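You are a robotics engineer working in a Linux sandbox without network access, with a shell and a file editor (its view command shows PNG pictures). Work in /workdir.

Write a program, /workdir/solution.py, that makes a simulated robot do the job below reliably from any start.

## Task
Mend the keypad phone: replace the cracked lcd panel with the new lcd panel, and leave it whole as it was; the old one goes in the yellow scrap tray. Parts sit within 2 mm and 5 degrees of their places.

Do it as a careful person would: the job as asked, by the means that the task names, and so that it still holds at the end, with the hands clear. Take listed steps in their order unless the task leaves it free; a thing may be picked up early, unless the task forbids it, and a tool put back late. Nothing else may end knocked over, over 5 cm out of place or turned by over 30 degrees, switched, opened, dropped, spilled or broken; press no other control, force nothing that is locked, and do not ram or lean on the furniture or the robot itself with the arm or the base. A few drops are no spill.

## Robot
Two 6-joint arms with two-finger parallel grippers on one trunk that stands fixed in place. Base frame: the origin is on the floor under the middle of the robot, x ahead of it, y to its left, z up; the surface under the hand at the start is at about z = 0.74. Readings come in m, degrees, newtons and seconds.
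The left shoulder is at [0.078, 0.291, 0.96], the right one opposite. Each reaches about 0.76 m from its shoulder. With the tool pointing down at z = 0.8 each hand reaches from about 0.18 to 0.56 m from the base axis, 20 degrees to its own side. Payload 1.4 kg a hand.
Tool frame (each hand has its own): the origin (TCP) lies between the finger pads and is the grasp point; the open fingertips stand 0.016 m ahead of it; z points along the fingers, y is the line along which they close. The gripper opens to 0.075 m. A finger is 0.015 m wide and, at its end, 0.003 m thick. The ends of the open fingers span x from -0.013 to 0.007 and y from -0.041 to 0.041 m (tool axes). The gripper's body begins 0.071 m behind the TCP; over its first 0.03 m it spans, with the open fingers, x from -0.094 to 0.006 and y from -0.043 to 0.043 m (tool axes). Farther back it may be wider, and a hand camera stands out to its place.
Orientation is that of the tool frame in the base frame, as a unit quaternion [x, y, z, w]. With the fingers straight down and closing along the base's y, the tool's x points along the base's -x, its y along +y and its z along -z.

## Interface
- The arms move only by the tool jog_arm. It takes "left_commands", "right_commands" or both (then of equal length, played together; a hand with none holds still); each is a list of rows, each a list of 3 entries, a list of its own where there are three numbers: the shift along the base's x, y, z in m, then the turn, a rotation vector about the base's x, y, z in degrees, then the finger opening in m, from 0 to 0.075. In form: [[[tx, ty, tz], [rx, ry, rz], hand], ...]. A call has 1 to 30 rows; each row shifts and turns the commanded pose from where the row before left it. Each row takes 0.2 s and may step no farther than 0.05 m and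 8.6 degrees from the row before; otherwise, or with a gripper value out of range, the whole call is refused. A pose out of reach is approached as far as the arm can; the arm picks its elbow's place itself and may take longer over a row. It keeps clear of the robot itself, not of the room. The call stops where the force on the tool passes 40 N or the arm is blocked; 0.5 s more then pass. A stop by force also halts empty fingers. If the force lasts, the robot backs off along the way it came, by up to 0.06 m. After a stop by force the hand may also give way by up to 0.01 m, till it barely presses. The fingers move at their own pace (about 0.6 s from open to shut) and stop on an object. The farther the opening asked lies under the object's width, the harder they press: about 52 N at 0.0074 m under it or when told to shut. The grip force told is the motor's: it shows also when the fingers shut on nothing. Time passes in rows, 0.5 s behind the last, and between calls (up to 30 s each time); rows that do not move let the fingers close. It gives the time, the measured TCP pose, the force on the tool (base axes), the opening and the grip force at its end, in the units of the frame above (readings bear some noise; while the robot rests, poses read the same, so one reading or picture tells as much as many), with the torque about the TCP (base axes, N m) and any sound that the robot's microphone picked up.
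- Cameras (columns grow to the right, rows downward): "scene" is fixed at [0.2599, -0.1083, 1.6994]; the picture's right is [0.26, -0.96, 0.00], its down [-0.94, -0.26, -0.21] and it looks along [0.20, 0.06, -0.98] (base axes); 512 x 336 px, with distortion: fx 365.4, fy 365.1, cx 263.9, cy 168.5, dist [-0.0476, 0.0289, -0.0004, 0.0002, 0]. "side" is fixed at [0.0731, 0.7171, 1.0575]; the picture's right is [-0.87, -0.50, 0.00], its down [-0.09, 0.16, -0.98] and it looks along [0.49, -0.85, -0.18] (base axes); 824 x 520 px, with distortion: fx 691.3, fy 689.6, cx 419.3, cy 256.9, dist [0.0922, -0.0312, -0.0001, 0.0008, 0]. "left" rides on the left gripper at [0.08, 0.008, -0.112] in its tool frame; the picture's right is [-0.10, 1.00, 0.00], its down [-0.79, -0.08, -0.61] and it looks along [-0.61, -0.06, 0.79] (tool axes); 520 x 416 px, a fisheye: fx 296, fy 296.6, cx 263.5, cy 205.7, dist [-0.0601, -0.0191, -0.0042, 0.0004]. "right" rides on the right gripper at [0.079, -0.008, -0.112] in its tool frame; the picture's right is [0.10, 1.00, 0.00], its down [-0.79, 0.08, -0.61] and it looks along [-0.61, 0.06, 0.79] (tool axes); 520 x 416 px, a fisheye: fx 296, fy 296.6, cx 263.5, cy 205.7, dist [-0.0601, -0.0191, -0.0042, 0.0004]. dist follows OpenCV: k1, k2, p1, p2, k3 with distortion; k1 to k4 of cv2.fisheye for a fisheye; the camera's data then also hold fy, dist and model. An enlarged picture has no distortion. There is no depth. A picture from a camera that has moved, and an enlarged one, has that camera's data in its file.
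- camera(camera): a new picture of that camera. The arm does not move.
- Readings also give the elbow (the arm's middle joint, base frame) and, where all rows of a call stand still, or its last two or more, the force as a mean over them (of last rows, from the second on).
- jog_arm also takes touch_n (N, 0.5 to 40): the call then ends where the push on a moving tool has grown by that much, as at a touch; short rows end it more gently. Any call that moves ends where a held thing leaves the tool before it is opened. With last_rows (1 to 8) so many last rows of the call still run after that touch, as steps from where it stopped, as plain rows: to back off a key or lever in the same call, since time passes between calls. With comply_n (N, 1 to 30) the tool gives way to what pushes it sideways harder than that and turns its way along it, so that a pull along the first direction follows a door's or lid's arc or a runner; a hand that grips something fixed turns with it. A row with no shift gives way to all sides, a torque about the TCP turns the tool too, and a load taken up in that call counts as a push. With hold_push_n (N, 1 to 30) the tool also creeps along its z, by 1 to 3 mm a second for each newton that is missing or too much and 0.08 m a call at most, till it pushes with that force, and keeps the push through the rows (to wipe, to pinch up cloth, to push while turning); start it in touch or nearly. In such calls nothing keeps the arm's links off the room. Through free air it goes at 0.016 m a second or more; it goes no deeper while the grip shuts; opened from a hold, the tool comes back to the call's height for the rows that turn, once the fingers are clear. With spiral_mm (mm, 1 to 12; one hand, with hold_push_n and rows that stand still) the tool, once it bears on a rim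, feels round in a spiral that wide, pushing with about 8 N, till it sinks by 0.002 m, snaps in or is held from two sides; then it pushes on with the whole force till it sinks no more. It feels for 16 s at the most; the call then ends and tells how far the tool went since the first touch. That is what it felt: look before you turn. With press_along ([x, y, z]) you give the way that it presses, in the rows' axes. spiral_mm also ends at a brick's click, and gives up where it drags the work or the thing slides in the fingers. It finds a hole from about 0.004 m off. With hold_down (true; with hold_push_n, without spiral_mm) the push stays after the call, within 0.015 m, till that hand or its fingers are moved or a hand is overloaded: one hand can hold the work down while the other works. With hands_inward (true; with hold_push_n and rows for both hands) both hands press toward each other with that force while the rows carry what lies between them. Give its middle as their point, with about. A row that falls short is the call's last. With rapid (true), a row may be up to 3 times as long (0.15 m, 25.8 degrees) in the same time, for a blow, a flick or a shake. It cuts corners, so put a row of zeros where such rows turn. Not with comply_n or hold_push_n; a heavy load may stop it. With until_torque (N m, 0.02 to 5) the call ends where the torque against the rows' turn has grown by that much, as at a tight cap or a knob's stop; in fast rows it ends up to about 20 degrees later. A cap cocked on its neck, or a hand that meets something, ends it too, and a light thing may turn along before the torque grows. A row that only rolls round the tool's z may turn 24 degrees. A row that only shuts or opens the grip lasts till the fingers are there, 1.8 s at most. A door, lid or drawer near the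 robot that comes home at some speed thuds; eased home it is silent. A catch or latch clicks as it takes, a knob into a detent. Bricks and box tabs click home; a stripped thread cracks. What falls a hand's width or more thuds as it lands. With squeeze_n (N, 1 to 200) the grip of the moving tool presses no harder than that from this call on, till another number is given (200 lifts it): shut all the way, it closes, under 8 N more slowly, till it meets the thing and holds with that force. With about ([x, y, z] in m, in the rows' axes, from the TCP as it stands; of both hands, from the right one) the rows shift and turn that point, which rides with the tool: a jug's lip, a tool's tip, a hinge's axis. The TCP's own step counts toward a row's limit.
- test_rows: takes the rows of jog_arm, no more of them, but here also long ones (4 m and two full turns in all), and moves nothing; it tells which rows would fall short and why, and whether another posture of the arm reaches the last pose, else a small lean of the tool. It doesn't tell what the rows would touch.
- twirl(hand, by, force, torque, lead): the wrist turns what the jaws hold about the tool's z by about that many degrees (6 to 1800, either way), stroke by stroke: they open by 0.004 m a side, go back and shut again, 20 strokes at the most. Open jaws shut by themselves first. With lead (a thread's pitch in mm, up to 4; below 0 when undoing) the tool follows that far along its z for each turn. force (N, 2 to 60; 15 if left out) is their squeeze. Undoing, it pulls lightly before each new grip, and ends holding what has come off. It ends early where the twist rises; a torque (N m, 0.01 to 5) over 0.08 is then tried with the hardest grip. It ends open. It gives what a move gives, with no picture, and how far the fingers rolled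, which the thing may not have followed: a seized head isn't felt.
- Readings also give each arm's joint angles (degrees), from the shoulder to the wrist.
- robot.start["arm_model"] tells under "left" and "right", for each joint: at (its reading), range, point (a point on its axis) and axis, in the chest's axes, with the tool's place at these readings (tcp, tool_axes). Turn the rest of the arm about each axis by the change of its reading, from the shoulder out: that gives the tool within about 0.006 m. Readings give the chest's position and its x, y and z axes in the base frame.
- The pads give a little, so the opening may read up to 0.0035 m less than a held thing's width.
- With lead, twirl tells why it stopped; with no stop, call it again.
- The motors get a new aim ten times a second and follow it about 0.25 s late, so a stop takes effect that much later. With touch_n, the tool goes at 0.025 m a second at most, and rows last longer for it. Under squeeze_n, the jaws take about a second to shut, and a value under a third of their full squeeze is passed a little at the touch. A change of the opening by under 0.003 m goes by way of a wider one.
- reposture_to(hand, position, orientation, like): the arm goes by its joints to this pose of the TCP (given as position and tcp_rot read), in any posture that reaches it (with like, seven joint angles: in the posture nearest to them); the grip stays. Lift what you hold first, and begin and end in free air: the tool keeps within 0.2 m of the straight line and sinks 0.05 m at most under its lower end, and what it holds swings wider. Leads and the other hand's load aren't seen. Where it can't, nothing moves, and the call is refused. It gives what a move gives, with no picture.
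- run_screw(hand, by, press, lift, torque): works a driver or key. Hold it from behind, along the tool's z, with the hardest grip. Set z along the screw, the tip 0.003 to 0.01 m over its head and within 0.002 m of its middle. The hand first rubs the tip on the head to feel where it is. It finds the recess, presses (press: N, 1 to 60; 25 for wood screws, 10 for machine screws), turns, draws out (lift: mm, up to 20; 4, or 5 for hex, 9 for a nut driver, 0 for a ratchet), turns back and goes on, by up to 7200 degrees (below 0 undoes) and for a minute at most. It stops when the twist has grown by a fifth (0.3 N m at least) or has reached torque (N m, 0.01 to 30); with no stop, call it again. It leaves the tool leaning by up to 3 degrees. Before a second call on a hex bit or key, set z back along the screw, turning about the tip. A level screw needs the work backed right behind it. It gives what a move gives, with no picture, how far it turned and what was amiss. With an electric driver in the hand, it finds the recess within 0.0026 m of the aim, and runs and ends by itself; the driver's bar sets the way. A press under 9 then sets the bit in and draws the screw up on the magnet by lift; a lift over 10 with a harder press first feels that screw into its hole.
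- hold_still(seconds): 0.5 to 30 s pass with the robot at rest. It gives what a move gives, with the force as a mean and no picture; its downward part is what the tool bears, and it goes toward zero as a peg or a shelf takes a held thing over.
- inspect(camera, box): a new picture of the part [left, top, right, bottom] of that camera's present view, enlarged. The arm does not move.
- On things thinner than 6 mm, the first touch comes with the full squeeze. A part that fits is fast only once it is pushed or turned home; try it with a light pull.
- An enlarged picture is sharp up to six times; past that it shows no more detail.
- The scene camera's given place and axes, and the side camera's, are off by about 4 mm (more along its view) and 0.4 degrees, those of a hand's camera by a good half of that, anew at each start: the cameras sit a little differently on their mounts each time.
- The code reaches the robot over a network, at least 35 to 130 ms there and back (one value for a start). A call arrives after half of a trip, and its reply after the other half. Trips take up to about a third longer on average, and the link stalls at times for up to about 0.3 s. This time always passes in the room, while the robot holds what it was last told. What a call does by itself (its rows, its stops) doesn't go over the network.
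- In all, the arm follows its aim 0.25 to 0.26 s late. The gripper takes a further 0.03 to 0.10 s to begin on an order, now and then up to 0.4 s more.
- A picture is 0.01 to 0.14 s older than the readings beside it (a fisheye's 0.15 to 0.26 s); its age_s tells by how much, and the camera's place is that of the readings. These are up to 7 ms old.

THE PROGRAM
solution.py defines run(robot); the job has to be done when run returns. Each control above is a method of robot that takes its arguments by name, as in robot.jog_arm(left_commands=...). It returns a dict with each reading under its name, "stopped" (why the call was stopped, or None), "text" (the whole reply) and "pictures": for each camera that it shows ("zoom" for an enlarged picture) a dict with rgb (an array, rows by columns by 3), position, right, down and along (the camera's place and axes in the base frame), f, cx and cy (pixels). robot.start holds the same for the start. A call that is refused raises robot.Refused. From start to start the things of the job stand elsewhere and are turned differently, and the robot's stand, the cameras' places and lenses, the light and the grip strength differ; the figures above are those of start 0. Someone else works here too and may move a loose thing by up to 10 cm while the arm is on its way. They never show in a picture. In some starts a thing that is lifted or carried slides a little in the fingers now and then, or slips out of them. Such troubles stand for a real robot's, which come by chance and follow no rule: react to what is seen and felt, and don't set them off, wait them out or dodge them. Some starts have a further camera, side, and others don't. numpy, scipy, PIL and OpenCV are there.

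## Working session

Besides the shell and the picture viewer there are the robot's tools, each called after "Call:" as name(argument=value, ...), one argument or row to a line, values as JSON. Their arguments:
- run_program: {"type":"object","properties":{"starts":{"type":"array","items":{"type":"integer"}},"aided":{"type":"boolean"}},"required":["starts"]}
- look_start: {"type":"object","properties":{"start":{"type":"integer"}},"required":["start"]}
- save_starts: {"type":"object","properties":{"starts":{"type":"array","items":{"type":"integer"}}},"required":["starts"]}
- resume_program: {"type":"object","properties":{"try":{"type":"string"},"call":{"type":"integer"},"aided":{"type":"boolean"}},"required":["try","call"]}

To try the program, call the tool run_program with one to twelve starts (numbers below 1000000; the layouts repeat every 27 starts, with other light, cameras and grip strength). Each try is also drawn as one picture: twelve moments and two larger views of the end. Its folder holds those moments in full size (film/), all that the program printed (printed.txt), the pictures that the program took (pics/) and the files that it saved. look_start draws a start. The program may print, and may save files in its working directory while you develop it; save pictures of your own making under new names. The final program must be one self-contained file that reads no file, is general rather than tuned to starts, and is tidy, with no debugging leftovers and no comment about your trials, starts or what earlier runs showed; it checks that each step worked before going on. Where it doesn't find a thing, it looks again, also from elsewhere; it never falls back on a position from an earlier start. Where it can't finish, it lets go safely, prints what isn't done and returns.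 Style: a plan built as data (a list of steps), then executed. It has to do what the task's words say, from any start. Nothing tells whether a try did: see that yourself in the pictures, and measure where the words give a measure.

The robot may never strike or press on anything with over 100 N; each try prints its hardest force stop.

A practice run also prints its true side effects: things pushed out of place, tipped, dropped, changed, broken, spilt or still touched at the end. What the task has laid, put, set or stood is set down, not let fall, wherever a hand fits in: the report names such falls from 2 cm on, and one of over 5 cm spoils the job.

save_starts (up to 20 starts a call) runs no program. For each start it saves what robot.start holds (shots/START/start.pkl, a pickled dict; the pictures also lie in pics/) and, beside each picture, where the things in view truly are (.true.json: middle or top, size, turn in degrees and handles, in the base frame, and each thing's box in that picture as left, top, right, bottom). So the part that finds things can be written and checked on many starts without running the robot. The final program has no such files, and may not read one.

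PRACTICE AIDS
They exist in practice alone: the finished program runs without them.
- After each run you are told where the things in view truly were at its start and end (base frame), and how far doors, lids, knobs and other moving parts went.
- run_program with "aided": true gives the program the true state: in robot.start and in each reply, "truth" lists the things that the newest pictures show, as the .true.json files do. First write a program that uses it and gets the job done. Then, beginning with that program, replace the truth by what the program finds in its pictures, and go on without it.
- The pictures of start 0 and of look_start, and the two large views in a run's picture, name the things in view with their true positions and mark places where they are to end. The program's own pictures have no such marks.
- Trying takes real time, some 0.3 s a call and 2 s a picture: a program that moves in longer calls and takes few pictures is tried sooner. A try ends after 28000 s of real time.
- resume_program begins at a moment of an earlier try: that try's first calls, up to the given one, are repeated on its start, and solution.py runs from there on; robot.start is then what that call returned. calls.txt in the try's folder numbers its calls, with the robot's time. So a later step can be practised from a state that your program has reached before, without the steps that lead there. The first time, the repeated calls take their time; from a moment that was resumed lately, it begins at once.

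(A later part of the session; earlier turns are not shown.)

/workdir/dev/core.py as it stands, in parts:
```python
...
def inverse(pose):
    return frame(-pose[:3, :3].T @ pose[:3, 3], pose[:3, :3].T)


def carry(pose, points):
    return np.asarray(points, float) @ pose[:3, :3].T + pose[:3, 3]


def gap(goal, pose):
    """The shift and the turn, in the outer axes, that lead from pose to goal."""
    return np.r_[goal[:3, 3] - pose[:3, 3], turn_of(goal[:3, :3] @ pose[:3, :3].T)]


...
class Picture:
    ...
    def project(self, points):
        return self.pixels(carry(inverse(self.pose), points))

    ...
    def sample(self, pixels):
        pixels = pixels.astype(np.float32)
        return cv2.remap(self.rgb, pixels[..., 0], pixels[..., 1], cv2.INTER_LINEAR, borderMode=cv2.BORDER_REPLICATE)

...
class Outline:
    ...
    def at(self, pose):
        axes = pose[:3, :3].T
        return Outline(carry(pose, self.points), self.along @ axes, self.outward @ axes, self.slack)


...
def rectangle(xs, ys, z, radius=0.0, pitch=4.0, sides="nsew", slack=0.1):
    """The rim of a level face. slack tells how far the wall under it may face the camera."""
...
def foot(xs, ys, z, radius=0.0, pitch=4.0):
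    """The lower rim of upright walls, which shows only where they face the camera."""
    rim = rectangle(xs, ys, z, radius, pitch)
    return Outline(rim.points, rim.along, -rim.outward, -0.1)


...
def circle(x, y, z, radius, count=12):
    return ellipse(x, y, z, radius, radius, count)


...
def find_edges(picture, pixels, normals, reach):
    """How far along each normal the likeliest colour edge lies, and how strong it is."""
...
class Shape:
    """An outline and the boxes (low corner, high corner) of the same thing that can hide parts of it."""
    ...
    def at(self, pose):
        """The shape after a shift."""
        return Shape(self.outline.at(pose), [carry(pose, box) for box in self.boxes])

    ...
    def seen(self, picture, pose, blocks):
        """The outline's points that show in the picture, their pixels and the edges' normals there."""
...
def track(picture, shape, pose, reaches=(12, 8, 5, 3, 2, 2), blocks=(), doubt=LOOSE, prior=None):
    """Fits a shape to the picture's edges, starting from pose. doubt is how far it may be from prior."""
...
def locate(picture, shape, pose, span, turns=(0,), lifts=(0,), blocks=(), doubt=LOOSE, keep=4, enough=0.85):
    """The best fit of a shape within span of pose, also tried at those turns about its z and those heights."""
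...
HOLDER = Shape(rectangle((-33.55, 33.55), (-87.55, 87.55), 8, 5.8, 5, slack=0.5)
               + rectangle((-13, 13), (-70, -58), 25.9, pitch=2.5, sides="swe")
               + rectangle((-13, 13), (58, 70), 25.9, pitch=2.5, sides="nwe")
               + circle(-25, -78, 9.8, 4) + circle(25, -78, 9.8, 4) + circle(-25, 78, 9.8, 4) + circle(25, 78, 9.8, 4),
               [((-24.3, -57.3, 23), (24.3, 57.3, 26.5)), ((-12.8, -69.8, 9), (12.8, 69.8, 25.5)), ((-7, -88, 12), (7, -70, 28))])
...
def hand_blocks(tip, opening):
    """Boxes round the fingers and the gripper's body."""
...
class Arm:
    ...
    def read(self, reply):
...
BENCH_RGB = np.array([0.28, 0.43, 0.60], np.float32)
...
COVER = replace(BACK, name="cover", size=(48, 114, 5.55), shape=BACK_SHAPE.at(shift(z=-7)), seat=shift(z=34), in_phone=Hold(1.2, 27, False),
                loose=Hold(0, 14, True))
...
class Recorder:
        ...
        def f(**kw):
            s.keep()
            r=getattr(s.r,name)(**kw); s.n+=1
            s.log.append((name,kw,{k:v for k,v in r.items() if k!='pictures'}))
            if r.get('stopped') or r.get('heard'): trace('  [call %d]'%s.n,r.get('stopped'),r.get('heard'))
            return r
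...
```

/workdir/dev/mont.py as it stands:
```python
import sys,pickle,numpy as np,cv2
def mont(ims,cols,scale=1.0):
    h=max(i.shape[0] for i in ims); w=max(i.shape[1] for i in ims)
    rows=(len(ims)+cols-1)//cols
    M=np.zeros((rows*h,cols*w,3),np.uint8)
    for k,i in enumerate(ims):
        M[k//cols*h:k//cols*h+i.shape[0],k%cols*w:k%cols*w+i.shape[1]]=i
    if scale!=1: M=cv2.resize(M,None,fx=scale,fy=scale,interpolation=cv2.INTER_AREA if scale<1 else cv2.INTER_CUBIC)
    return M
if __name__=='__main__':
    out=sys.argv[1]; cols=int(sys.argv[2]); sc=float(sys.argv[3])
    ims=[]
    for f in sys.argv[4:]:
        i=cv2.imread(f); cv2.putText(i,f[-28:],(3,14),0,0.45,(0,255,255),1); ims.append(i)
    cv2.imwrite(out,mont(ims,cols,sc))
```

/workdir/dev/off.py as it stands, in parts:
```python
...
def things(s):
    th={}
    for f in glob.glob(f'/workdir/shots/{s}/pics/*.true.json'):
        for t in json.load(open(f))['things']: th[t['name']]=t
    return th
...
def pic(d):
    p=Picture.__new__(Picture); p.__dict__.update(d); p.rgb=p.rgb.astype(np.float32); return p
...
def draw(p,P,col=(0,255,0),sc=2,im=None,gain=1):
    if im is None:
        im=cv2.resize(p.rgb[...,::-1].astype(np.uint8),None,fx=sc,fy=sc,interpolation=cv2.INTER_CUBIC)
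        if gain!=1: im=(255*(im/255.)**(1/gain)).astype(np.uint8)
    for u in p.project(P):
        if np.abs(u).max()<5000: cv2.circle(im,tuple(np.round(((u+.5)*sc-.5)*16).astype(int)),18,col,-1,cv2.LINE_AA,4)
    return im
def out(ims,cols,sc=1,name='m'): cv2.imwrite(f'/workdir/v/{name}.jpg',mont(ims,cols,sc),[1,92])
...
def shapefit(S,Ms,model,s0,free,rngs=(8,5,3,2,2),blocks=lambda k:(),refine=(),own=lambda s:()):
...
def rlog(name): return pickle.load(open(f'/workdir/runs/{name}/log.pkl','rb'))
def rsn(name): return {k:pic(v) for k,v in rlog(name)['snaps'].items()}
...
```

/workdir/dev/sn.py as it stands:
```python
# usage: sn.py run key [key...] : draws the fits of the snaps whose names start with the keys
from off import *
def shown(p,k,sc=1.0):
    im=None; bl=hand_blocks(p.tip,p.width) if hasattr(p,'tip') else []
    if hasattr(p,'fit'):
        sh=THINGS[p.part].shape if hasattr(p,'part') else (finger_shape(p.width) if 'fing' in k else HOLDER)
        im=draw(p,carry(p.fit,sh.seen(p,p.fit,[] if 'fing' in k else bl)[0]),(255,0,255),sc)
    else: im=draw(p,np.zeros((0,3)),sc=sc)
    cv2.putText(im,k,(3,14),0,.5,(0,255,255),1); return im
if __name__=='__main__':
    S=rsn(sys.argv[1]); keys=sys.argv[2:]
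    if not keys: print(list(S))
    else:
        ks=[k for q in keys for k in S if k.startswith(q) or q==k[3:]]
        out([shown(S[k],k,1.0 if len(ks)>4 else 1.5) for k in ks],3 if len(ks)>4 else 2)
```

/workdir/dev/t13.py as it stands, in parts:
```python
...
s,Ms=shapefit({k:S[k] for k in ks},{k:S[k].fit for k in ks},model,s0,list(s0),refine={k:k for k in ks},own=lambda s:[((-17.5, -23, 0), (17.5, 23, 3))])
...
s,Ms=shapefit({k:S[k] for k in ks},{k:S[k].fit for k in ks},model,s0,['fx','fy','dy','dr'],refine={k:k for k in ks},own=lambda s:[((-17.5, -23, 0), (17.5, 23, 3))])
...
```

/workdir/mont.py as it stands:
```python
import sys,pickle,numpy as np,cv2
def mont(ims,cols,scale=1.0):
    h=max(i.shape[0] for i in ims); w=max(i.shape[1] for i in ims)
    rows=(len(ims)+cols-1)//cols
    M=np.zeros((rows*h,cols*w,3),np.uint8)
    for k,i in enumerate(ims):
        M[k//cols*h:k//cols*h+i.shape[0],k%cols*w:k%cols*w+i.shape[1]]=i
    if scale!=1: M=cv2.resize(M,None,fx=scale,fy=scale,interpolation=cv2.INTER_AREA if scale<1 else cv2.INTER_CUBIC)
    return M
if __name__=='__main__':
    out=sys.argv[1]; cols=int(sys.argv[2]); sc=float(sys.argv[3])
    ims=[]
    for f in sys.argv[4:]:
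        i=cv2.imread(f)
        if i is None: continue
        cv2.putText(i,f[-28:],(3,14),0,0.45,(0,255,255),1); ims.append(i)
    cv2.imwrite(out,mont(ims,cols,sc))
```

View /workdir/v/m.jpg

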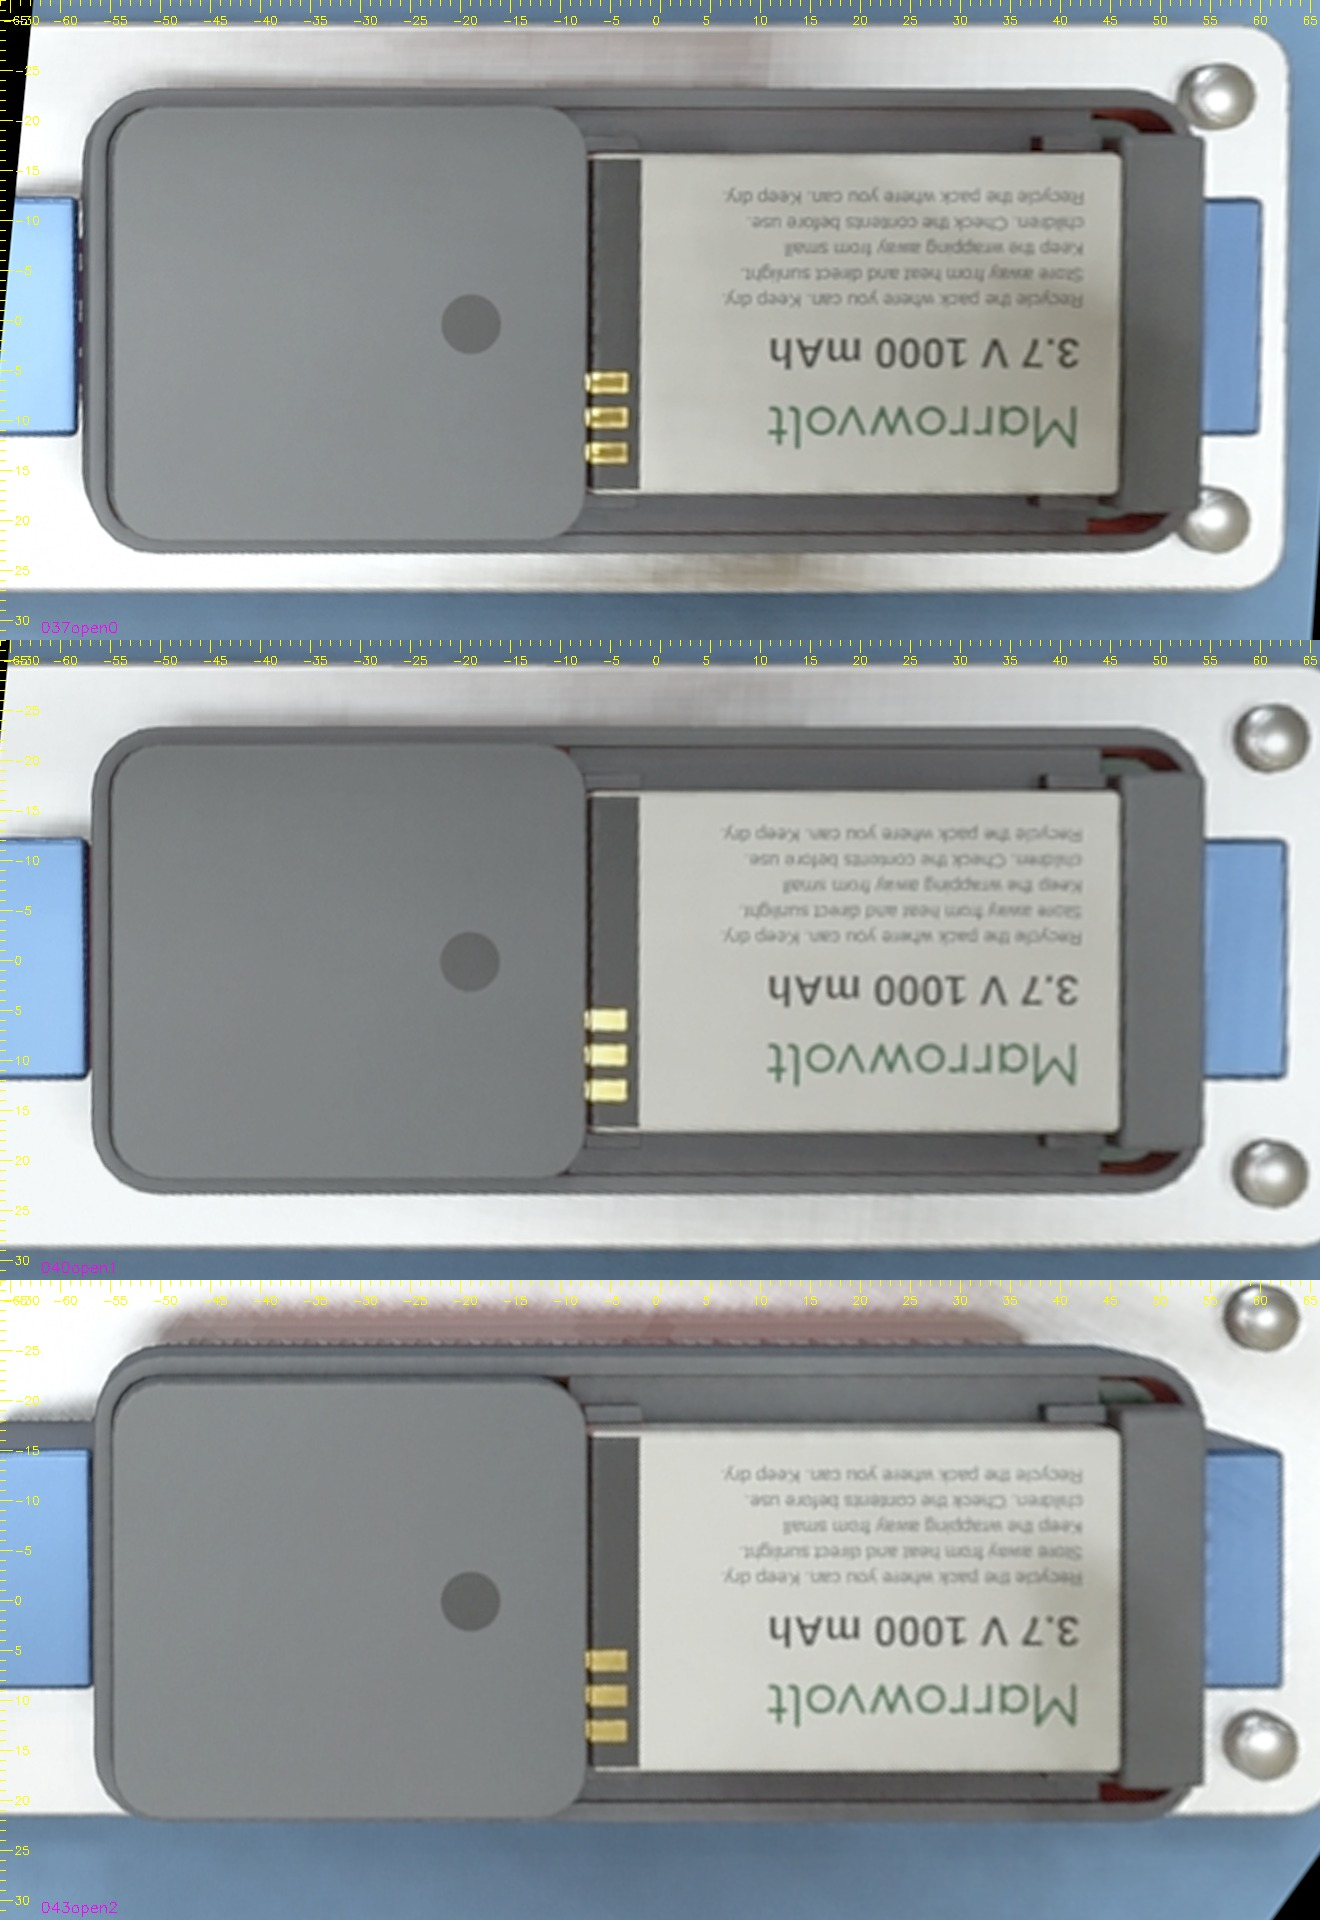

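```bash
cd /workdir/dev && cat > t18.py <<'E'
from off import *
S={}; Ms={}
for s in (0,1,2,4,10):
    for k,p in rsn('029_start%d'%s).items():
        if 'open' in k: S[f'{s}_{k}']=p; Ms[f'{s}_{k}']=p.M
def model(s):
    return (rectangle((-s['w'],s['w']),(-s['l'],s['l']),s['z'],s['r'])+foot((-s['w'],s['w']),(-s['l'],s['l']),27,s['r'])
      +rectangle((-s['bw'],s['bw']),(s['b0'],s['b1']),s['bz'],pitch=3,slack=1)
      +circle(0,s['dy'],s['dz'],s['dr'])+rectangle((-s['kw'],s['kw']),(s['k0'],s['k1']),s['dz'],s['kr'],sides='nwe',slack=0.1)
      +rectangle((-s['cw'],s['cw']),(46.3,s['c1']),s['cz'],pitch=3,sides='n'))
s0=dict(w=24,l=57,z=34,r=7.3,bw=17,b0=-2,b1=46,bz=38,dy=-19,dz=38,dr=3,kw=21.7,k0=-55,k1=-7.5,kr=5,cw=18.7,c1=54.3,cz=38)
own=lambda s:[((-23.8,-56.8,27),(23.8,56.8,33.8)),((-21.5,-54.8,33),(21.5,-7.7,37.7)),((-16.8,-8,33),(16.8,54,37.5))]
s,Ms2=shapefit(S,Ms,model,s0,['w','l','z','r','bw','b0','b1','bz','dy','dz','dr','kw','k1','kr','c1','cz'],rngs=(4,3,2,2),own=own)
sh=Shape(model(s),own(s))
ims=[]
for k in S:
    p=S[k]; f=track(p,sh,Ms[k],(5,3,3,2,2),hand_blocks(p.tip,p.width),(3,3,1,2,1,3))
    print(k,round(f.share,2),f.count,gap(f.pose,Ms[k]))
    if k[0] in '04':
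        pts,pix,n=sh.seen(p,f.pose,hand_blocks(p.tip,p.width)); o,st=find_edges(p,pix,n,2); g=(abs(o)<.7)&(st>3)
        ims.append(draw(p,carry(f.pose,pts[~g]),(0,0,255),1,im=draw(p,carry(f.pose,pts[g]),sc=1)))
out(ims,3)
E
python3 t18.py
```

```text
{'w': 23.99, 'l': 57.0, 'z': 33.61, 'r': 7.37, 'bw': 16.96, 'b0': -2.09, 'b1': 45.85, 'bz': 38.08, 'dy': -19.03, 'dz': 38.24, 'dr': 2.95, 'kw': 21.58, 'k1': -7.5, 'kr': 5.22, 'c1': 54.66, 'cz': 37.66} med 0.37 2726
0_037open0 0.95 171 [-0.16 -0.00 -0.05 -0.13  0.77 -0.03]
0_040open1 1.0 186 [-0.06 -0.04  0.03  0.03  0.26 -0.02]
0_043open2 0.88 155 [-0.36 -0.02  0.17  0.01  0.46 -0.12]
1_039open0 0.94 170 [-0.41  0.29 -0.11 -0.15  0.17  0.00]
1_042open1 0.97 181 [-0.12 -0.01  0.15 -0.01  0.23 -0.01]
1_045open2 0.88 156 [-0.61 -0.46  0.89 -0.39  0.33 -0.27]
2_040open0 0.95 171 [ 0.05  0.15 -0.53  0.15  0.18 -0.04]
2_043open1 0.99 186 [ 0.01  0.13 -0.50  0.33  0.08 -0.00]
2_046open2 0.86 153 [-0.49 -0.43  0.75 -0.24  0.79 -0.13]
4_042open0 0.86 162 [ 0.28  0.17 -0.01 -0.10 -0.52  0.04]
4_045open1 0.93 174 [ 0.03 -0.64  0.84  0.19 -0.15  0.05]
4_048open2 0.9 160 [-0.39 -0.22  0.67 -0.35  0.08 -0.06]
10_038open0 0.89 160 [ 0.17  0.08 -0.28 -0.01 -0.25  0.05]
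10_041open1 0.92 173 [ 0.04 -0.05 -0.15  0.07 -0.07  0.09]
10_044open2 0.84 148 [-0.56 -0.53  0.91 -0.57 -0.21 -0.19]
```

View /workdir/v/m.jpg

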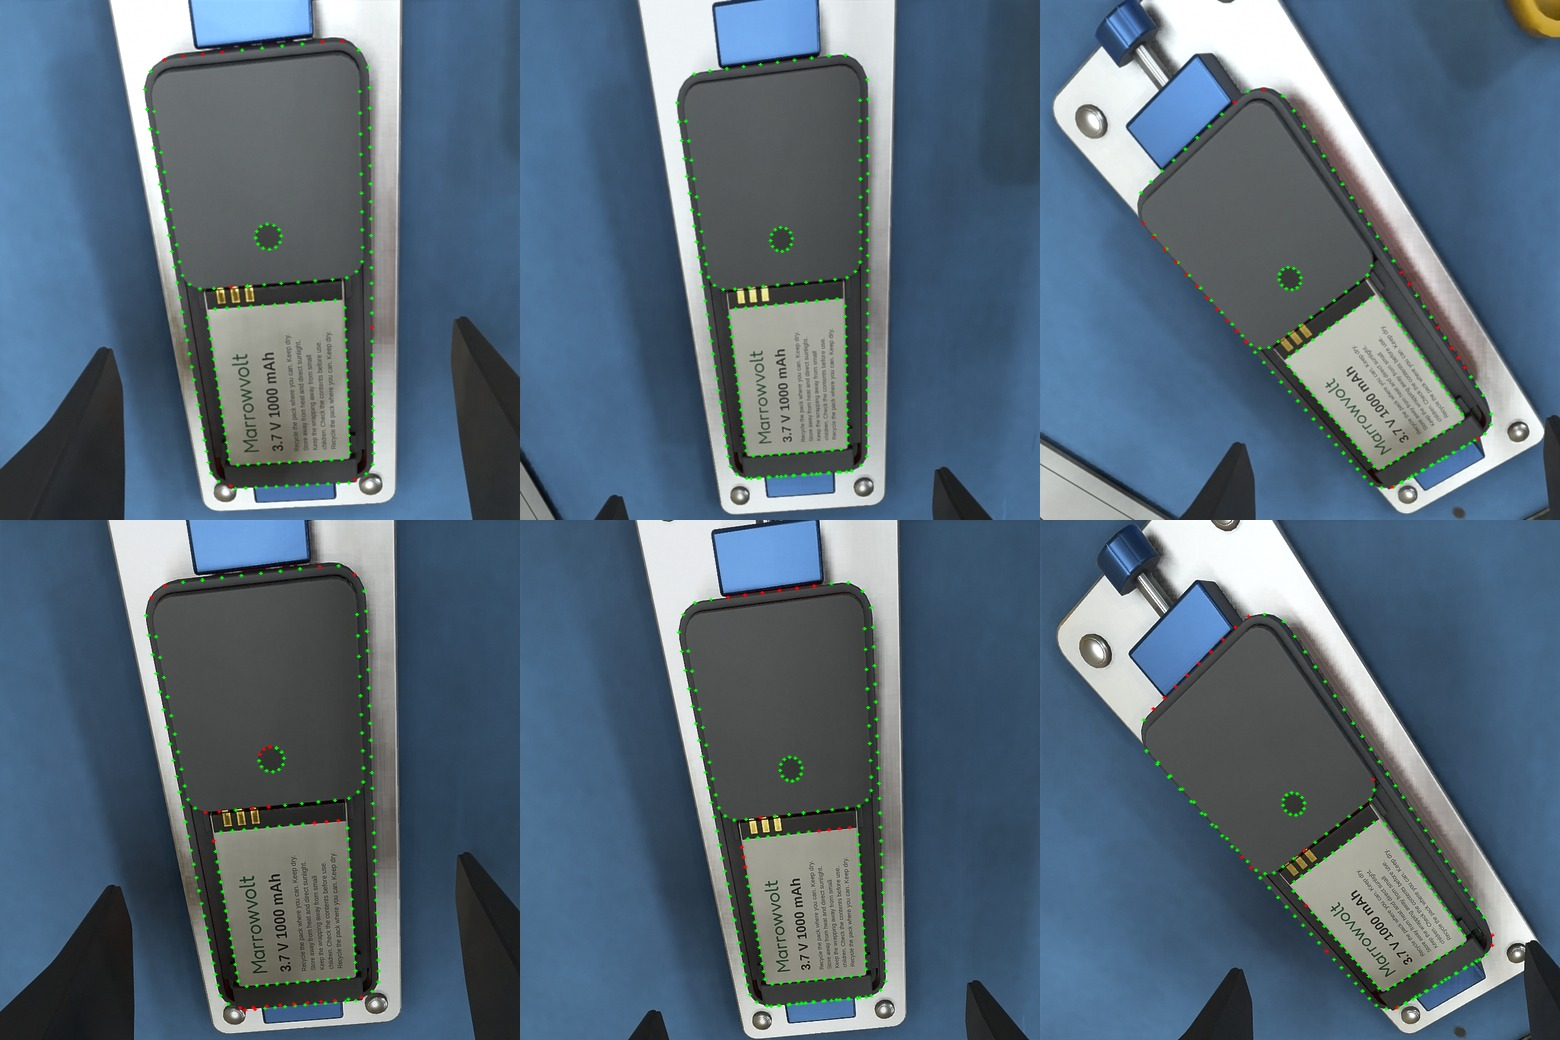

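```bash
cd /workdir/dev && cat >> t18.py <<'E'
print('refined')
s,Ms2=shapefit(S,Ms,model,s,['z','r','bw','b0','b1','bz','dy','dz','dr','kw','k1','kr','c1','cz'],rngs=(3,2,2),own=own,refine={k:k for k in S})
ims=[]
for st in (0,1,2,4,10):
    for k,p in rsn('029_start%d'%st).items():
        if 'scene' in k:
            ims.append(cv2.resize(p.rgb[...,::-1].astype(np.uint8),(420,420*p.rgb.shape[0]//p.rgb.shape[1])))
            for name,pt in (('deck',(0,-35,38)),('label',(0,20,38)),('bar',(0,50,38))):
                px=p.sample(p.project(carry(p.M,[pt]))[None])
                blue = p.rgb[p.rgb[..., 2] > 1.15 * p.rgb[..., 0] + 15]; gain = BENCH_RGB / np.median(blue, axis=0)
                print(st,name,cv2.cvtColor(px*gain,cv2.COLOR_RGB2HSV).ravel(),end=' ')
            print()
out(ims,3)
E
python3 t18.py | tail -7
```

```text
4_042open0 0.86 162 [ 0.28  0.17 -0.01 -0.10 -0.52  0.04]
4_045open1 0.93 174 [ 0.03 -0.64  0.84  0.19 -0.15  0.05]
4_048open2 0.9 160 [-0.39 -0.22  0.67 -0.35  0.08 -0.06]
10_038open0 0.89 160 [ 0.17  0.08 -0.28 -0.01 -0.25  0.05]
10_041open1 0.92 173 [ 0.04 -0.05 -0.15  0.07 -0.07  0.09]
10_044open2 0.84 148 [-0.56 -0.53  0.91 -0.57 -0.21 -0.19]
refinedTraceback (most recent call last):
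  File "/workdir/dev/t18.py", line 24, in <module>
    s,Ms2=shapefit(S,Ms,model,s,['z','r','bw','b0','b1','bz','dy','dz','dr','kw','k1','kr','c1','cz'],rngs=(3,2,2),own=own,refine={k:k for k in S})
          ~~~~~~~~^^^^^^^^^^^^^^^^^^^^^^^^^^^^^^^^^^^^^^^^^^^^^^^^^^^^^^^^^^^^^^^^^^^^^^^^^^^^^^^^^^^^^^^^^^^^^^^^^^^^^^^^^^^^^^^^^^^^^^^^^^^^^^^^^
  File "/workdir/dev/off.py", line 64, in shapefit
    o=least_squares(res,np.r_[[s[f] for f in free],np.zeros(6*len(groups))],loss='cauchy',f_scale=max(0.4,rng/5),max_nfev=20)
    return func(*args, **kwargs)
    result = trf(vector_fun.fun, vector_fun.jac, x0, f0, J0, lb, ub, ftol, xtol,
                 gtol, max_nfev, x_scale, loss_function, tr_solver,
                 tr_options.copy(), verbose, callback=callback_wrapped)
    return trf_no_bounds(
        fun, jac, x0, f0, J0, ftol, xtol, gtol, max_nfev, x_scale,
        loss_function, tr_solver, tr_options, verbose, callback=callback)
    f_new = fun(x_new)
    self._update_fun()
    ~~~~~~~~~~~~~~~~^^
    self.f = self.fun_wrapped(xp_copy(self.x))
             ~~~~~~~~~~~~~~~~^^^^^^^^^^^^^^^^^
    return np.atleast_1d(self.fun(x))
                         ~~~~~~~~^^^
    return self.f(x, *self.args, **self.kwargs)
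           ~~~~~~^^^^^^^^^^^^^^^^^^^^^^^^^^^^^^
  File "/workdir/dev/off.py", line 61, in res
    if ok.any(): r.append(((S[k].project(carry(M,P[ok]))-e)*n).sum(1))
                                                 ~^^^^
IndexError: boolean index did not match indexed array along axis 0; size of axis is 269 but size of corresponding boolean axis is 266
```

View /workdir/v/m.jpg

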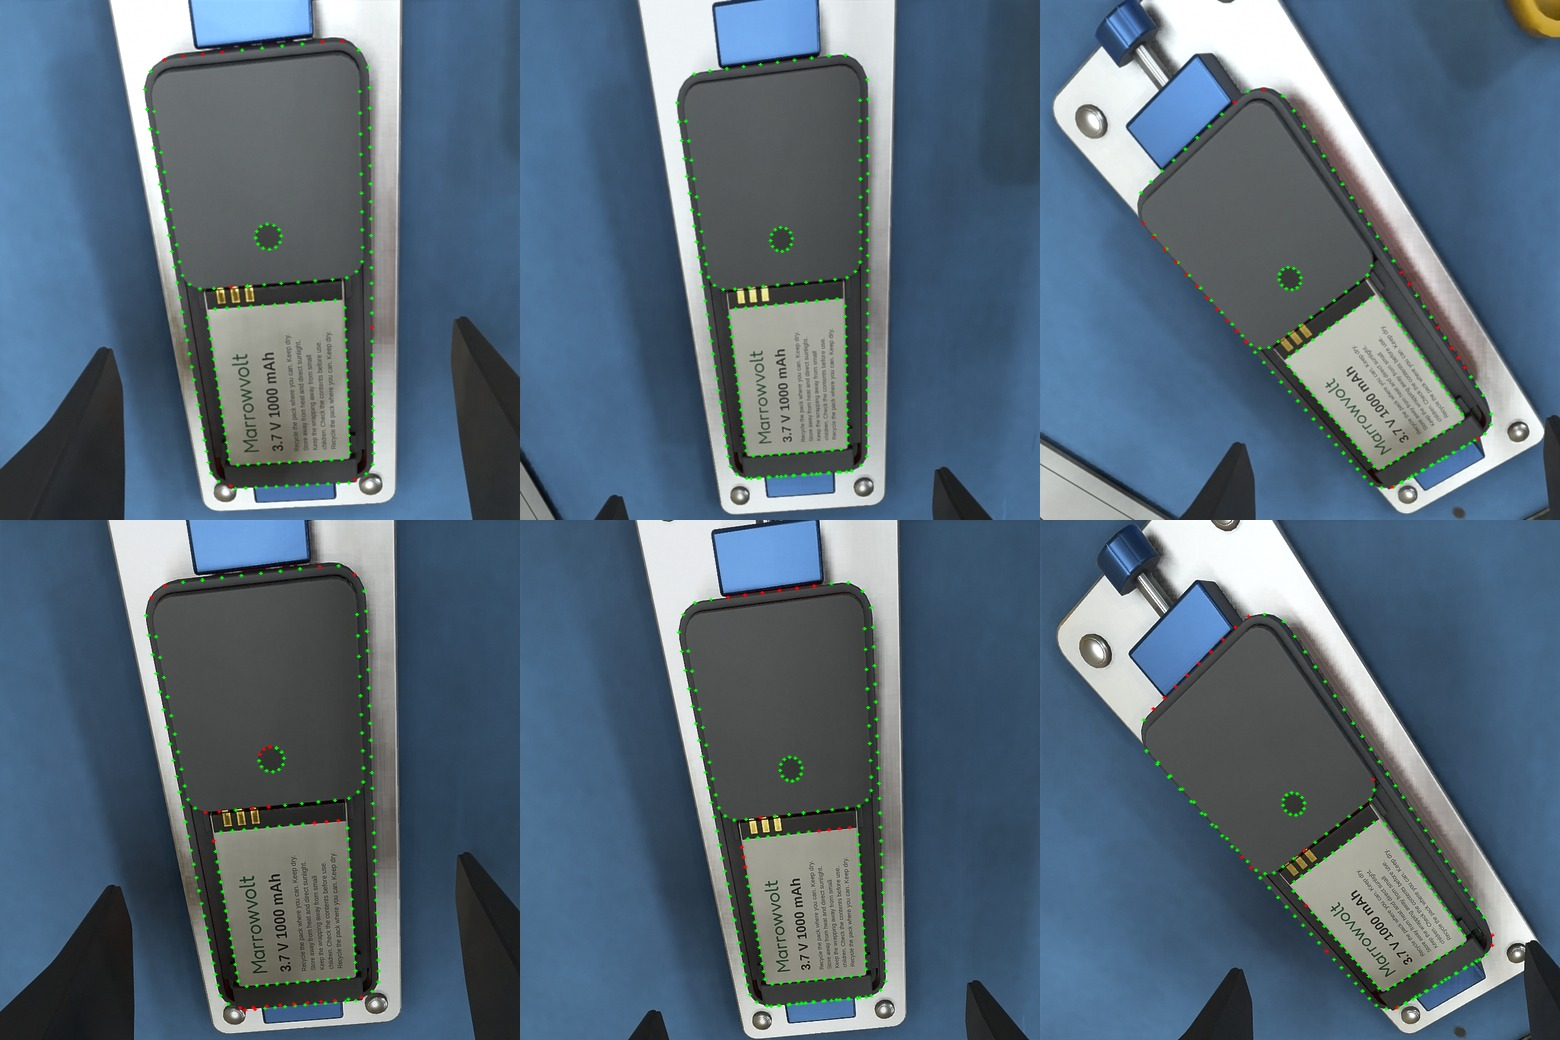

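```bash
cd /workdir/dev && python3 - <<'E'
s=open('t18.py').read()
s=s.replace("s,Ms2=shapefit(S,Ms,model,s,['z','r','bw','b0','b1','bz','dy','dz','dr','kw','k1','kr','c1','cz']","s.update(w=24,l=57,r=7.3,kr=5.2);s,Ms2=shapefit(S,Ms,model,s,['z','bw','b0','b1','bz','dy','dz','dr','kw','k1','c1','cz']")
s=s.replace("pitch=3,slack=1)","pitch=3.13,slack=1)").replace("s['kr'],sides='nwe'","s['kr'],4.1,sides='nwe'")
open('t18.py','w').write(s)
E
python3 t18.py 2>&1| tail -7
```

```text
    return self.f(x, *self.args, **self.kwargs)
           ~~~~~~^^^^^^^^^^^^^^^^^^^^^^^^^^^^^^
  File "/workdir/dev/off.py", line 61, in res
    if ok.any(): r.append(((S[k].project(carry(M,P[ok]))-e)*n).sum(1))
                                                 ~^^^^
IndexError: boolean index did not match indexed array along axis 0; size of axis is 264 but size of corresponding boolean axis is 262
```

```bash
cd /workdir/dev && python3 - <<'E'
s=open('t18.py').read()
s=s.replace("pitch=3.13,slack=1)","pitch=3.1,slack=1)").replace("s['kr'],4.1,sides='nwe'","s['kr'],4.15,sides='nwe'")
open('t18.py','w').write(s)
E
python3 -c "
for p in (3,3.1,3.2,3.25,3.3): print(p,(33.92-1.4)/p,(47.94-1.4)/p)
for p in (4,4.15,4.1): print(p,(43.16-10.4)/p,(47.5-10.4)/p)
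"; sed -i 's/pitch=3.1,slack=1)/pitch=3.3,slack=1)/' t18.py; python3 t18.py 2>&1| tail -7
```

```text
3 10.840000000000002 15.513333333333334
3.1 10.490322580645161 15.01290322580645
3.2 10.1625 14.54375
3.25 10.006153846153847 14.32
3.3 9.854545454545455 14.103030303030303
4 8.19 9.275
4.15 7.893975903614456 8.939759036144578
4.1 7.990243902439024 9.04878048780488
refined
{'z': 36.33, 'bw': 17.07, 'b0': -1.89, 'b1': 46.23, 'bz': 40.16, 'dy': -18.97, 'dz': 40.43, 'dr': 2.96, 'kw': 21.68, 'k1': -7.4, 'c1': 55.3, 'cz': 39.34} med 0.14 2761
0 deck [206.92   0.15   0.43] 0 label [182.08   0.06   0.85] 0 bar [204.29   0.13   0.42] 
1 deck [206.63   0.15   0.42] 1 label [177.66   0.06   0.88] 1 bar [207.64   0.14   0.43] 
2 deck [213.81   0.17   0.42] 2 label [204.13   0.08   0.82] 2 bar [212.27   0.16   0.42] 
4 deck [203.38   0.14   0.43] 4 label [180.74   0.07   0.88] 4 bar [206.93   0.14   0.44] 
10 deck [204.40   0.13   0.43] 10 label [174.40   0.05   0.91] 10 bar [210.34   0.13   0.44] 
```

```bash
cd /workdir/dev && sed -i "s/+foot((-s\['w'\],s\['w'\]),(-s\['l'\],s\['l'\]),27,s\['r'\])//; s/s.update(w=24,l=57,r=7.3,kr=5.2);s,Ms2=shapefit(S,Ms,model,s,\['z',/s.update(w=24,l=57,r=7.3,kr=5.2,z=34);s,Ms2=shapefit(S,Ms,model,s,[/" t18.py && cat >> t18.py <<'E'
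sh=Shape(model(s),own(s))
for k in S:
    p=S[k]; f=track(p,sh,Ms[k],(5,3,3,2,2),hand_blocks(p.tip,p.width),(3,3,1,2,1,3))
    print(k,round(f.share,2),f.count,gap(f.pose,Ms[k]))
E
python3 t18.py 2>&1| grep -v deck | sed -n '1p;17,40p'; python3 - <<'E'
from off import *
for n,t in things(0).items(): print(n,{k:v for k,v in t.items() if k not in('name','box')})
E
```

```text
{'w': 23.94, 'l': 56.96, 'z': 33.8, 'r': 7.36, 'bw': 16.96, 'b0': -2.09, 'b1': 45.84, 'bz': 38.08, 'dy': -19.03, 'dz': 38.24, 'dr': 2.95, 'kw': 21.58, 'k1': -7.5, 'kr': 5.22, 'c1': 54.66, 'cz': 37.66} med 0.36 2551
refined
{'bw': 17.08, 'b0': -1.84, 'b1': 46.29, 'bz': 37.7, 'dy': -18.92, 'dz': 37.91, 'dr': 2.97, 'kw': 21.71, 'k1': -7.34, 'c1': 55.38, 'cz': 36.85} med 0.14 2638
0_037open0 0.93 169 [-0.28  0.18 -0.47  0.01  1.02 -0.01]
0_040open1 1.0 182 [-0.09 -0.01 -0.50  0.06  0.32 -0.02]
0_043open2 0.97 140 [-0.12  0.17 -0.59  0.20  0.70  0.10]
1_039open0 0.92 168 [-0.51  0.48 -0.49  0.02  0.35  0.01]
1_042open1 0.97 177 [-0.16  0.04 -0.35  0.02  0.32 -0.01]
1_045open2 0.97 140 [ 0.06  0.17 -0.63  0.17  0.44  0.09]
2_040open0 0.91 166 [-0.06  0.28 -0.85  0.26  0.39 -0.02]
2_043open1 0.99 180 [-0.07  0.17 -1.04  0.38  0.25  0.01]
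2_046open2 0.82 121 [ 0.10  0.02 -0.49  0.21  0.53 -0.09]
4_042open0 0.88 160 [ 0.01  0.27 -0.37  0.03  0.02  0.05]
4_045open1 0.92 168 [-0.10 -0.60  0.36  0.20  0.11  0.03]
4_048open2 0.94 137 [-0.25  0.04 -0.16 -0.05  0.38  0.04]
10_038open0 0.86 156 [-0.15  0.20 -0.53  0.15  0.33  0.09]
10_041open1 0.92 168 [-0.06  0.01 -0.71  0.13  0.14  0.09]
10_044open2 0.97 140 [ 0.13  0.14 -0.65  0.02 -0.23  0.12]
new lcd panel {'centre': [0.549, -0.059, 0.742], 'size': [0.046, 0.035, 0.003], 'yaw': -57.0, 'tilt': 0, 'foot_top_z': [0.74, 0.743]}
front housing {'centre': [0.53, 0.092, 0.768], 'size': [0.114, 0.048, 0.008], 'yaw': -90.0, 'tilt': 0, 'foot_top_z': [0.764, 0.772]}
rear housing {'centre': [0.53, 0.092, 0.772], 'size': [0.114, 0.048, 0.011], 'yaw': -90.0, 'tilt': 0, 'foot_top_z': [0.767, 0.778]}
red back cover {'centre': [0.53, 0.092, 0.777], 'size': [0.114, 0.048, 0.006], 'yaw': -90.0, 'tilt': 0, 'foot_top_z': [0.774, 0.78]}
scrap tray {'top': [0.396, 0.026, 0.744], 'size': [0.104, 0.084], 'yaw': 2.0}
yellow scrap tray {'centre': [0.396, 0.026, 0.752], 'size': [0.11, 0.09, 0.024], 'yaw': 2.0, 'tilt': 0, 'foot_top_z': [0.74, 0.764]}
purple cell {'centre': [0.505, -0.383, 0.772], 'size': [0.018, 0.018, 0.065], 'yaw': 51.0, 'tilt': 0, 'foot_top_z': [0.74, 0.805]}
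blue control board {'centre': [0.59, -0.308, 0.755], 'size': [0.106, 0.043, 0.014], 'yaw': -92.0, 'tilt': 0, 'foot_top_z': [0.748, 0.762]}
```

```bash
cd /workdir/dev && head -30 ../runs/029_start7/trace.txt | cut -c1-200; python3 - <<'E'
from off import *
from sn import shown
ims=[]
for s in (7,1,10):
    S=rsn('029_start%d'%s); ks=[k for k in S if 'phone' in k][:2]
    for k in ks: ims.append(shown(S[k],f'{s} '+k))
out(ims,3)
E
```

```text
fingers left 0.97 [-0.92  3.15 -4.76  0.10 -0.05 -0.05] [0.06 0.04 0.12 0.06 0.08 0.08]
fingers right 0.97 [ 2.92 -2.18 -3.96  0.05 -0.00 -0.02] [0.06 0.04 0.12 0.06 0.08 0.08]
search phone 0.95 [532.00  38.00 740.00] 0.0
  holder 0.81 [533.11  36.72 740.07] 0.25
search scrap tray 0.91 [ 580.00 -156.00  740.00] 135.0
search new panel 0.93 [ 454.00 -172.00  740.00] -30.0
  wide 0.38 28 0.59 60
```

View /workdir/v/m.jpg

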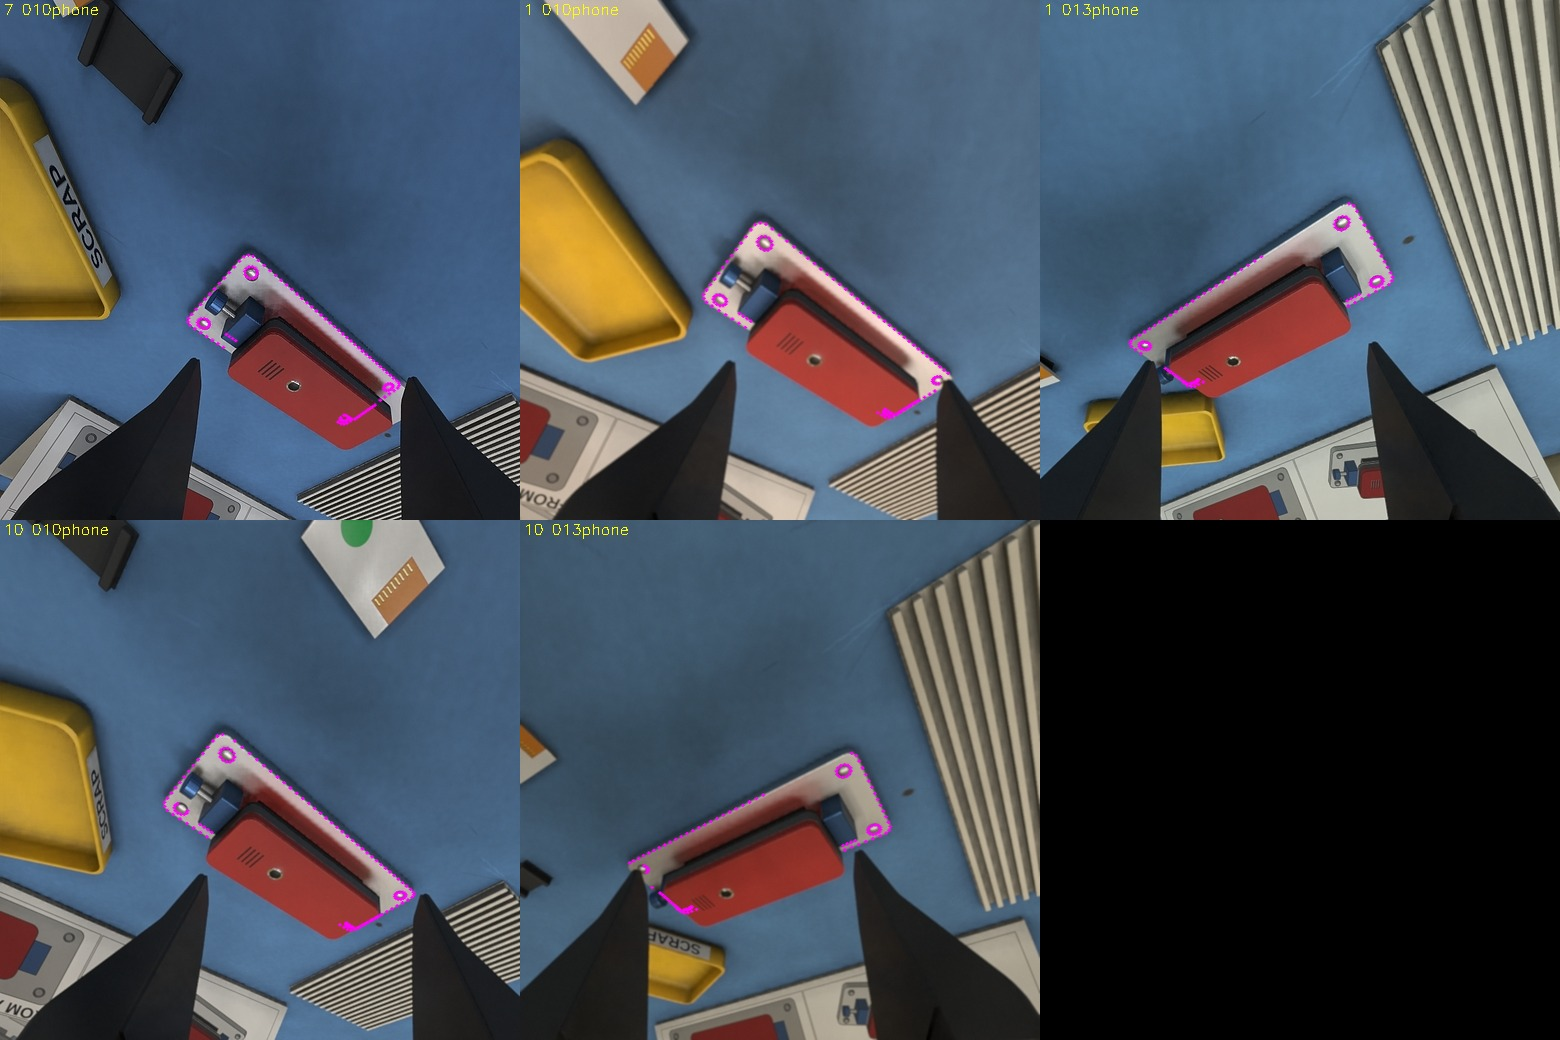

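```bash
cd /workdir/dev && cat > t19.py <<'E'
from off import *
import time as T
sh=HOLDER+COVER.shape.at(COVER.seat)
for run in sorted(glob.glob('/workdir/runs/02[89]_*')):
    name=run.split('/')[-1]
    try: d=rlog(name)
    except Exception: continue
    S={k:pic(v) for k,v in d['snaps'].items()}; ks=[k for k in S if 'phone' in k][:2]
    F=pickle.loads(d['states'][max(d['states'])])['poses']['phone']
    for k in ks:
        p=S[k]; bl=hand_blocks(p.tip,p.width); t=T.process_time()
        f=locate(p,sh,F,45,(0,-5,5),(0,-8,8),bl,keep=10,enough=0.8)
        print(name,k,round(f.share,2),f.count,gap(F@inverse(f.pose)@p.tip,p.tip),f.spread,'old',gap(F@inverse(p.fit)@p.tip,p.tip),round(T.process_time()-t,1))
E
python3 t19.py
```

```text
028_start1 009phone 0.92 167 [11.65 -9.53 -5.96 -4.25  3.77 -0.12] [0.14 0.10 0.16 0.08 0.21 0.07] old [11.64 -9.91 -6.27 -4.10  3.68 -0.06] 0.5
028_start1 012phone 0.89 159 [10.26 13.14 -3.26  3.11  1.37 -1.09] [0.16 0.09 0.15 0.12 0.19 0.10] old [10.36 12.71 -2.27  3.29  1.68 -0.97] 0.4
028_start3 009phone 0.9 163 [ 1.80  1.53  0.11  1.15 -0.35 -0.09] [0.15 0.11 0.15 0.08 0.19 0.07] old [ 1.84  1.33 -0.05  1.23 -0.39 -0.09] 0.5
028_start3 012phone 0.86 156 [ 2.93 -0.82  1.93 -1.05 -0.91  0.63] [0.16 0.07 0.14 0.11 0.20 0.11] old [ 3.03 -1.45  2.54 -0.84 -0.72  0.80] 0.5
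028_start5 009phone 0.88 157 [ 1.36  1.86  2.28  1.60 -1.60  1.82] [0.14 0.11 0.15 0.08 0.18 0.07] old [ 1.54  1.92  2.32  1.57 -1.53  1.80] 0.4
028_start5 012phone 0.81 148 [ 2.76 -5.84  2.88  1.70 -2.11 -1.02] [0.16 0.05 0.12 0.10 0.20 0.11] old [ 3.21 -6.23  3.44  1.87 -1.78 -0.99] 0.5
028_start6 009phone 0.9 161 [ 4.11 -0.65  0.06 -1.63 -0.51  0.81] [0.15 0.12 0.16 0.08 0.18 0.07] old [ 4.20 -0.43 -0.57 -1.67 -0.63  0.76] 0.5
028_start6 012phone 0.89 168 [ 0.76  1.94 -1.26 -0.87  1.06 -0.44] [0.15 0.05 0.13 0.09 0.19 0.10] old [ 0.71  1.60 -0.83 -0.77  1.17 -0.34] 0.4
029_start0 010phone 0.92 166 [-10.15  12.09   3.96   1.56  -0.93  -2.22] [0.15 0.09 0.15 0.07 0.18 0.07] old [-9.93 11.98  3.85  1.59 -0.89 -2.19] 0.4
029_start0 013phone 0.84 137 [-6.64  9.45 -2.70  2.64  0.79  0.30] [0.19 0.07 0.15 0.13 0.22 0.13] old [-4.36 12.66 -8.00  0.41 -0.47  0.96] 0.4
029_start1 010phone 0.87 167 [11.55 -8.94 -5.53 -4.07  3.90  0.06] [0.15 0.10 0.16 0.09 0.21 0.07] old [11.35 -9.46 -5.64 -3.87  3.77  0.11] 0.4
029_start1 013phone 0.86 156 [ 9.07 11.21 -3.14  3.12  1.28 -1.38] [0.16 0.08 0.15 0.12 0.20 0.11] old [ 9.15 10.72 -2.11  3.32  1.60 -1.27] 0.4
029_start10 010phone 0.92 165 [ 2.03 -4.59 -4.23 -2.91  2.25  1.48] [0.15 0.10 0.15 0.09 0.19 0.07] old [ 2.16 -4.70 -4.45 -2.87  2.23  1.48] 0.4
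029_start10 013phone 0.82 140 [-0.11 13.88 -4.95 -0.57  5.61  1.49] [0.19 0.11 0.17 0.15 0.23 0.12] old [-0.09 13.55 -3.81 -0.41  5.90  1.61] 0.4
029_start2 010phone 0.89 158 [ 0.95  3.47  0.68  0.20 -2.52  2.21] [0.15 0.12 0.15 0.08 0.18 0.07] old [ 1.08  3.36  0.51  0.25 -2.52  2.21] 0.4
029_start2 013phone 0.82 146 [ 2.14 -3.15  0.23 -1.54  1.73  2.53] [0.15 0.05 0.12 0.10 0.19 0.11] old [-0.01 -3.33 -0.88 -1.52  0.80  2.58] 0.4
029_start4 010phone 0.91 162 [-2.75 -0.71 -0.08  0.51 -0.14  1.01] [0.15 0.10 0.15 0.08 0.18 0.07] old [-2.81 -0.91 -0.47  0.61 -0.27  1.01] 0.4
029_start4 013phone 0.87 150 [-2.73  1.52 -4.34  2.39  1.63  0.83] [0.17 0.07 0.14 0.12 0.20 0.12] old [-2.61  0.23 -3.09  2.80  2.03  1.15] 0.4
029_start7 010phone 0.92 144 [  3.56 -23.04 -11.71  -6.30   4.38   3.30] [0.17 0.11 0.17 0.10 0.22 0.09] old [ 12.16 -43.64  17.05   0.01  12.98   6.57] 0.5
```

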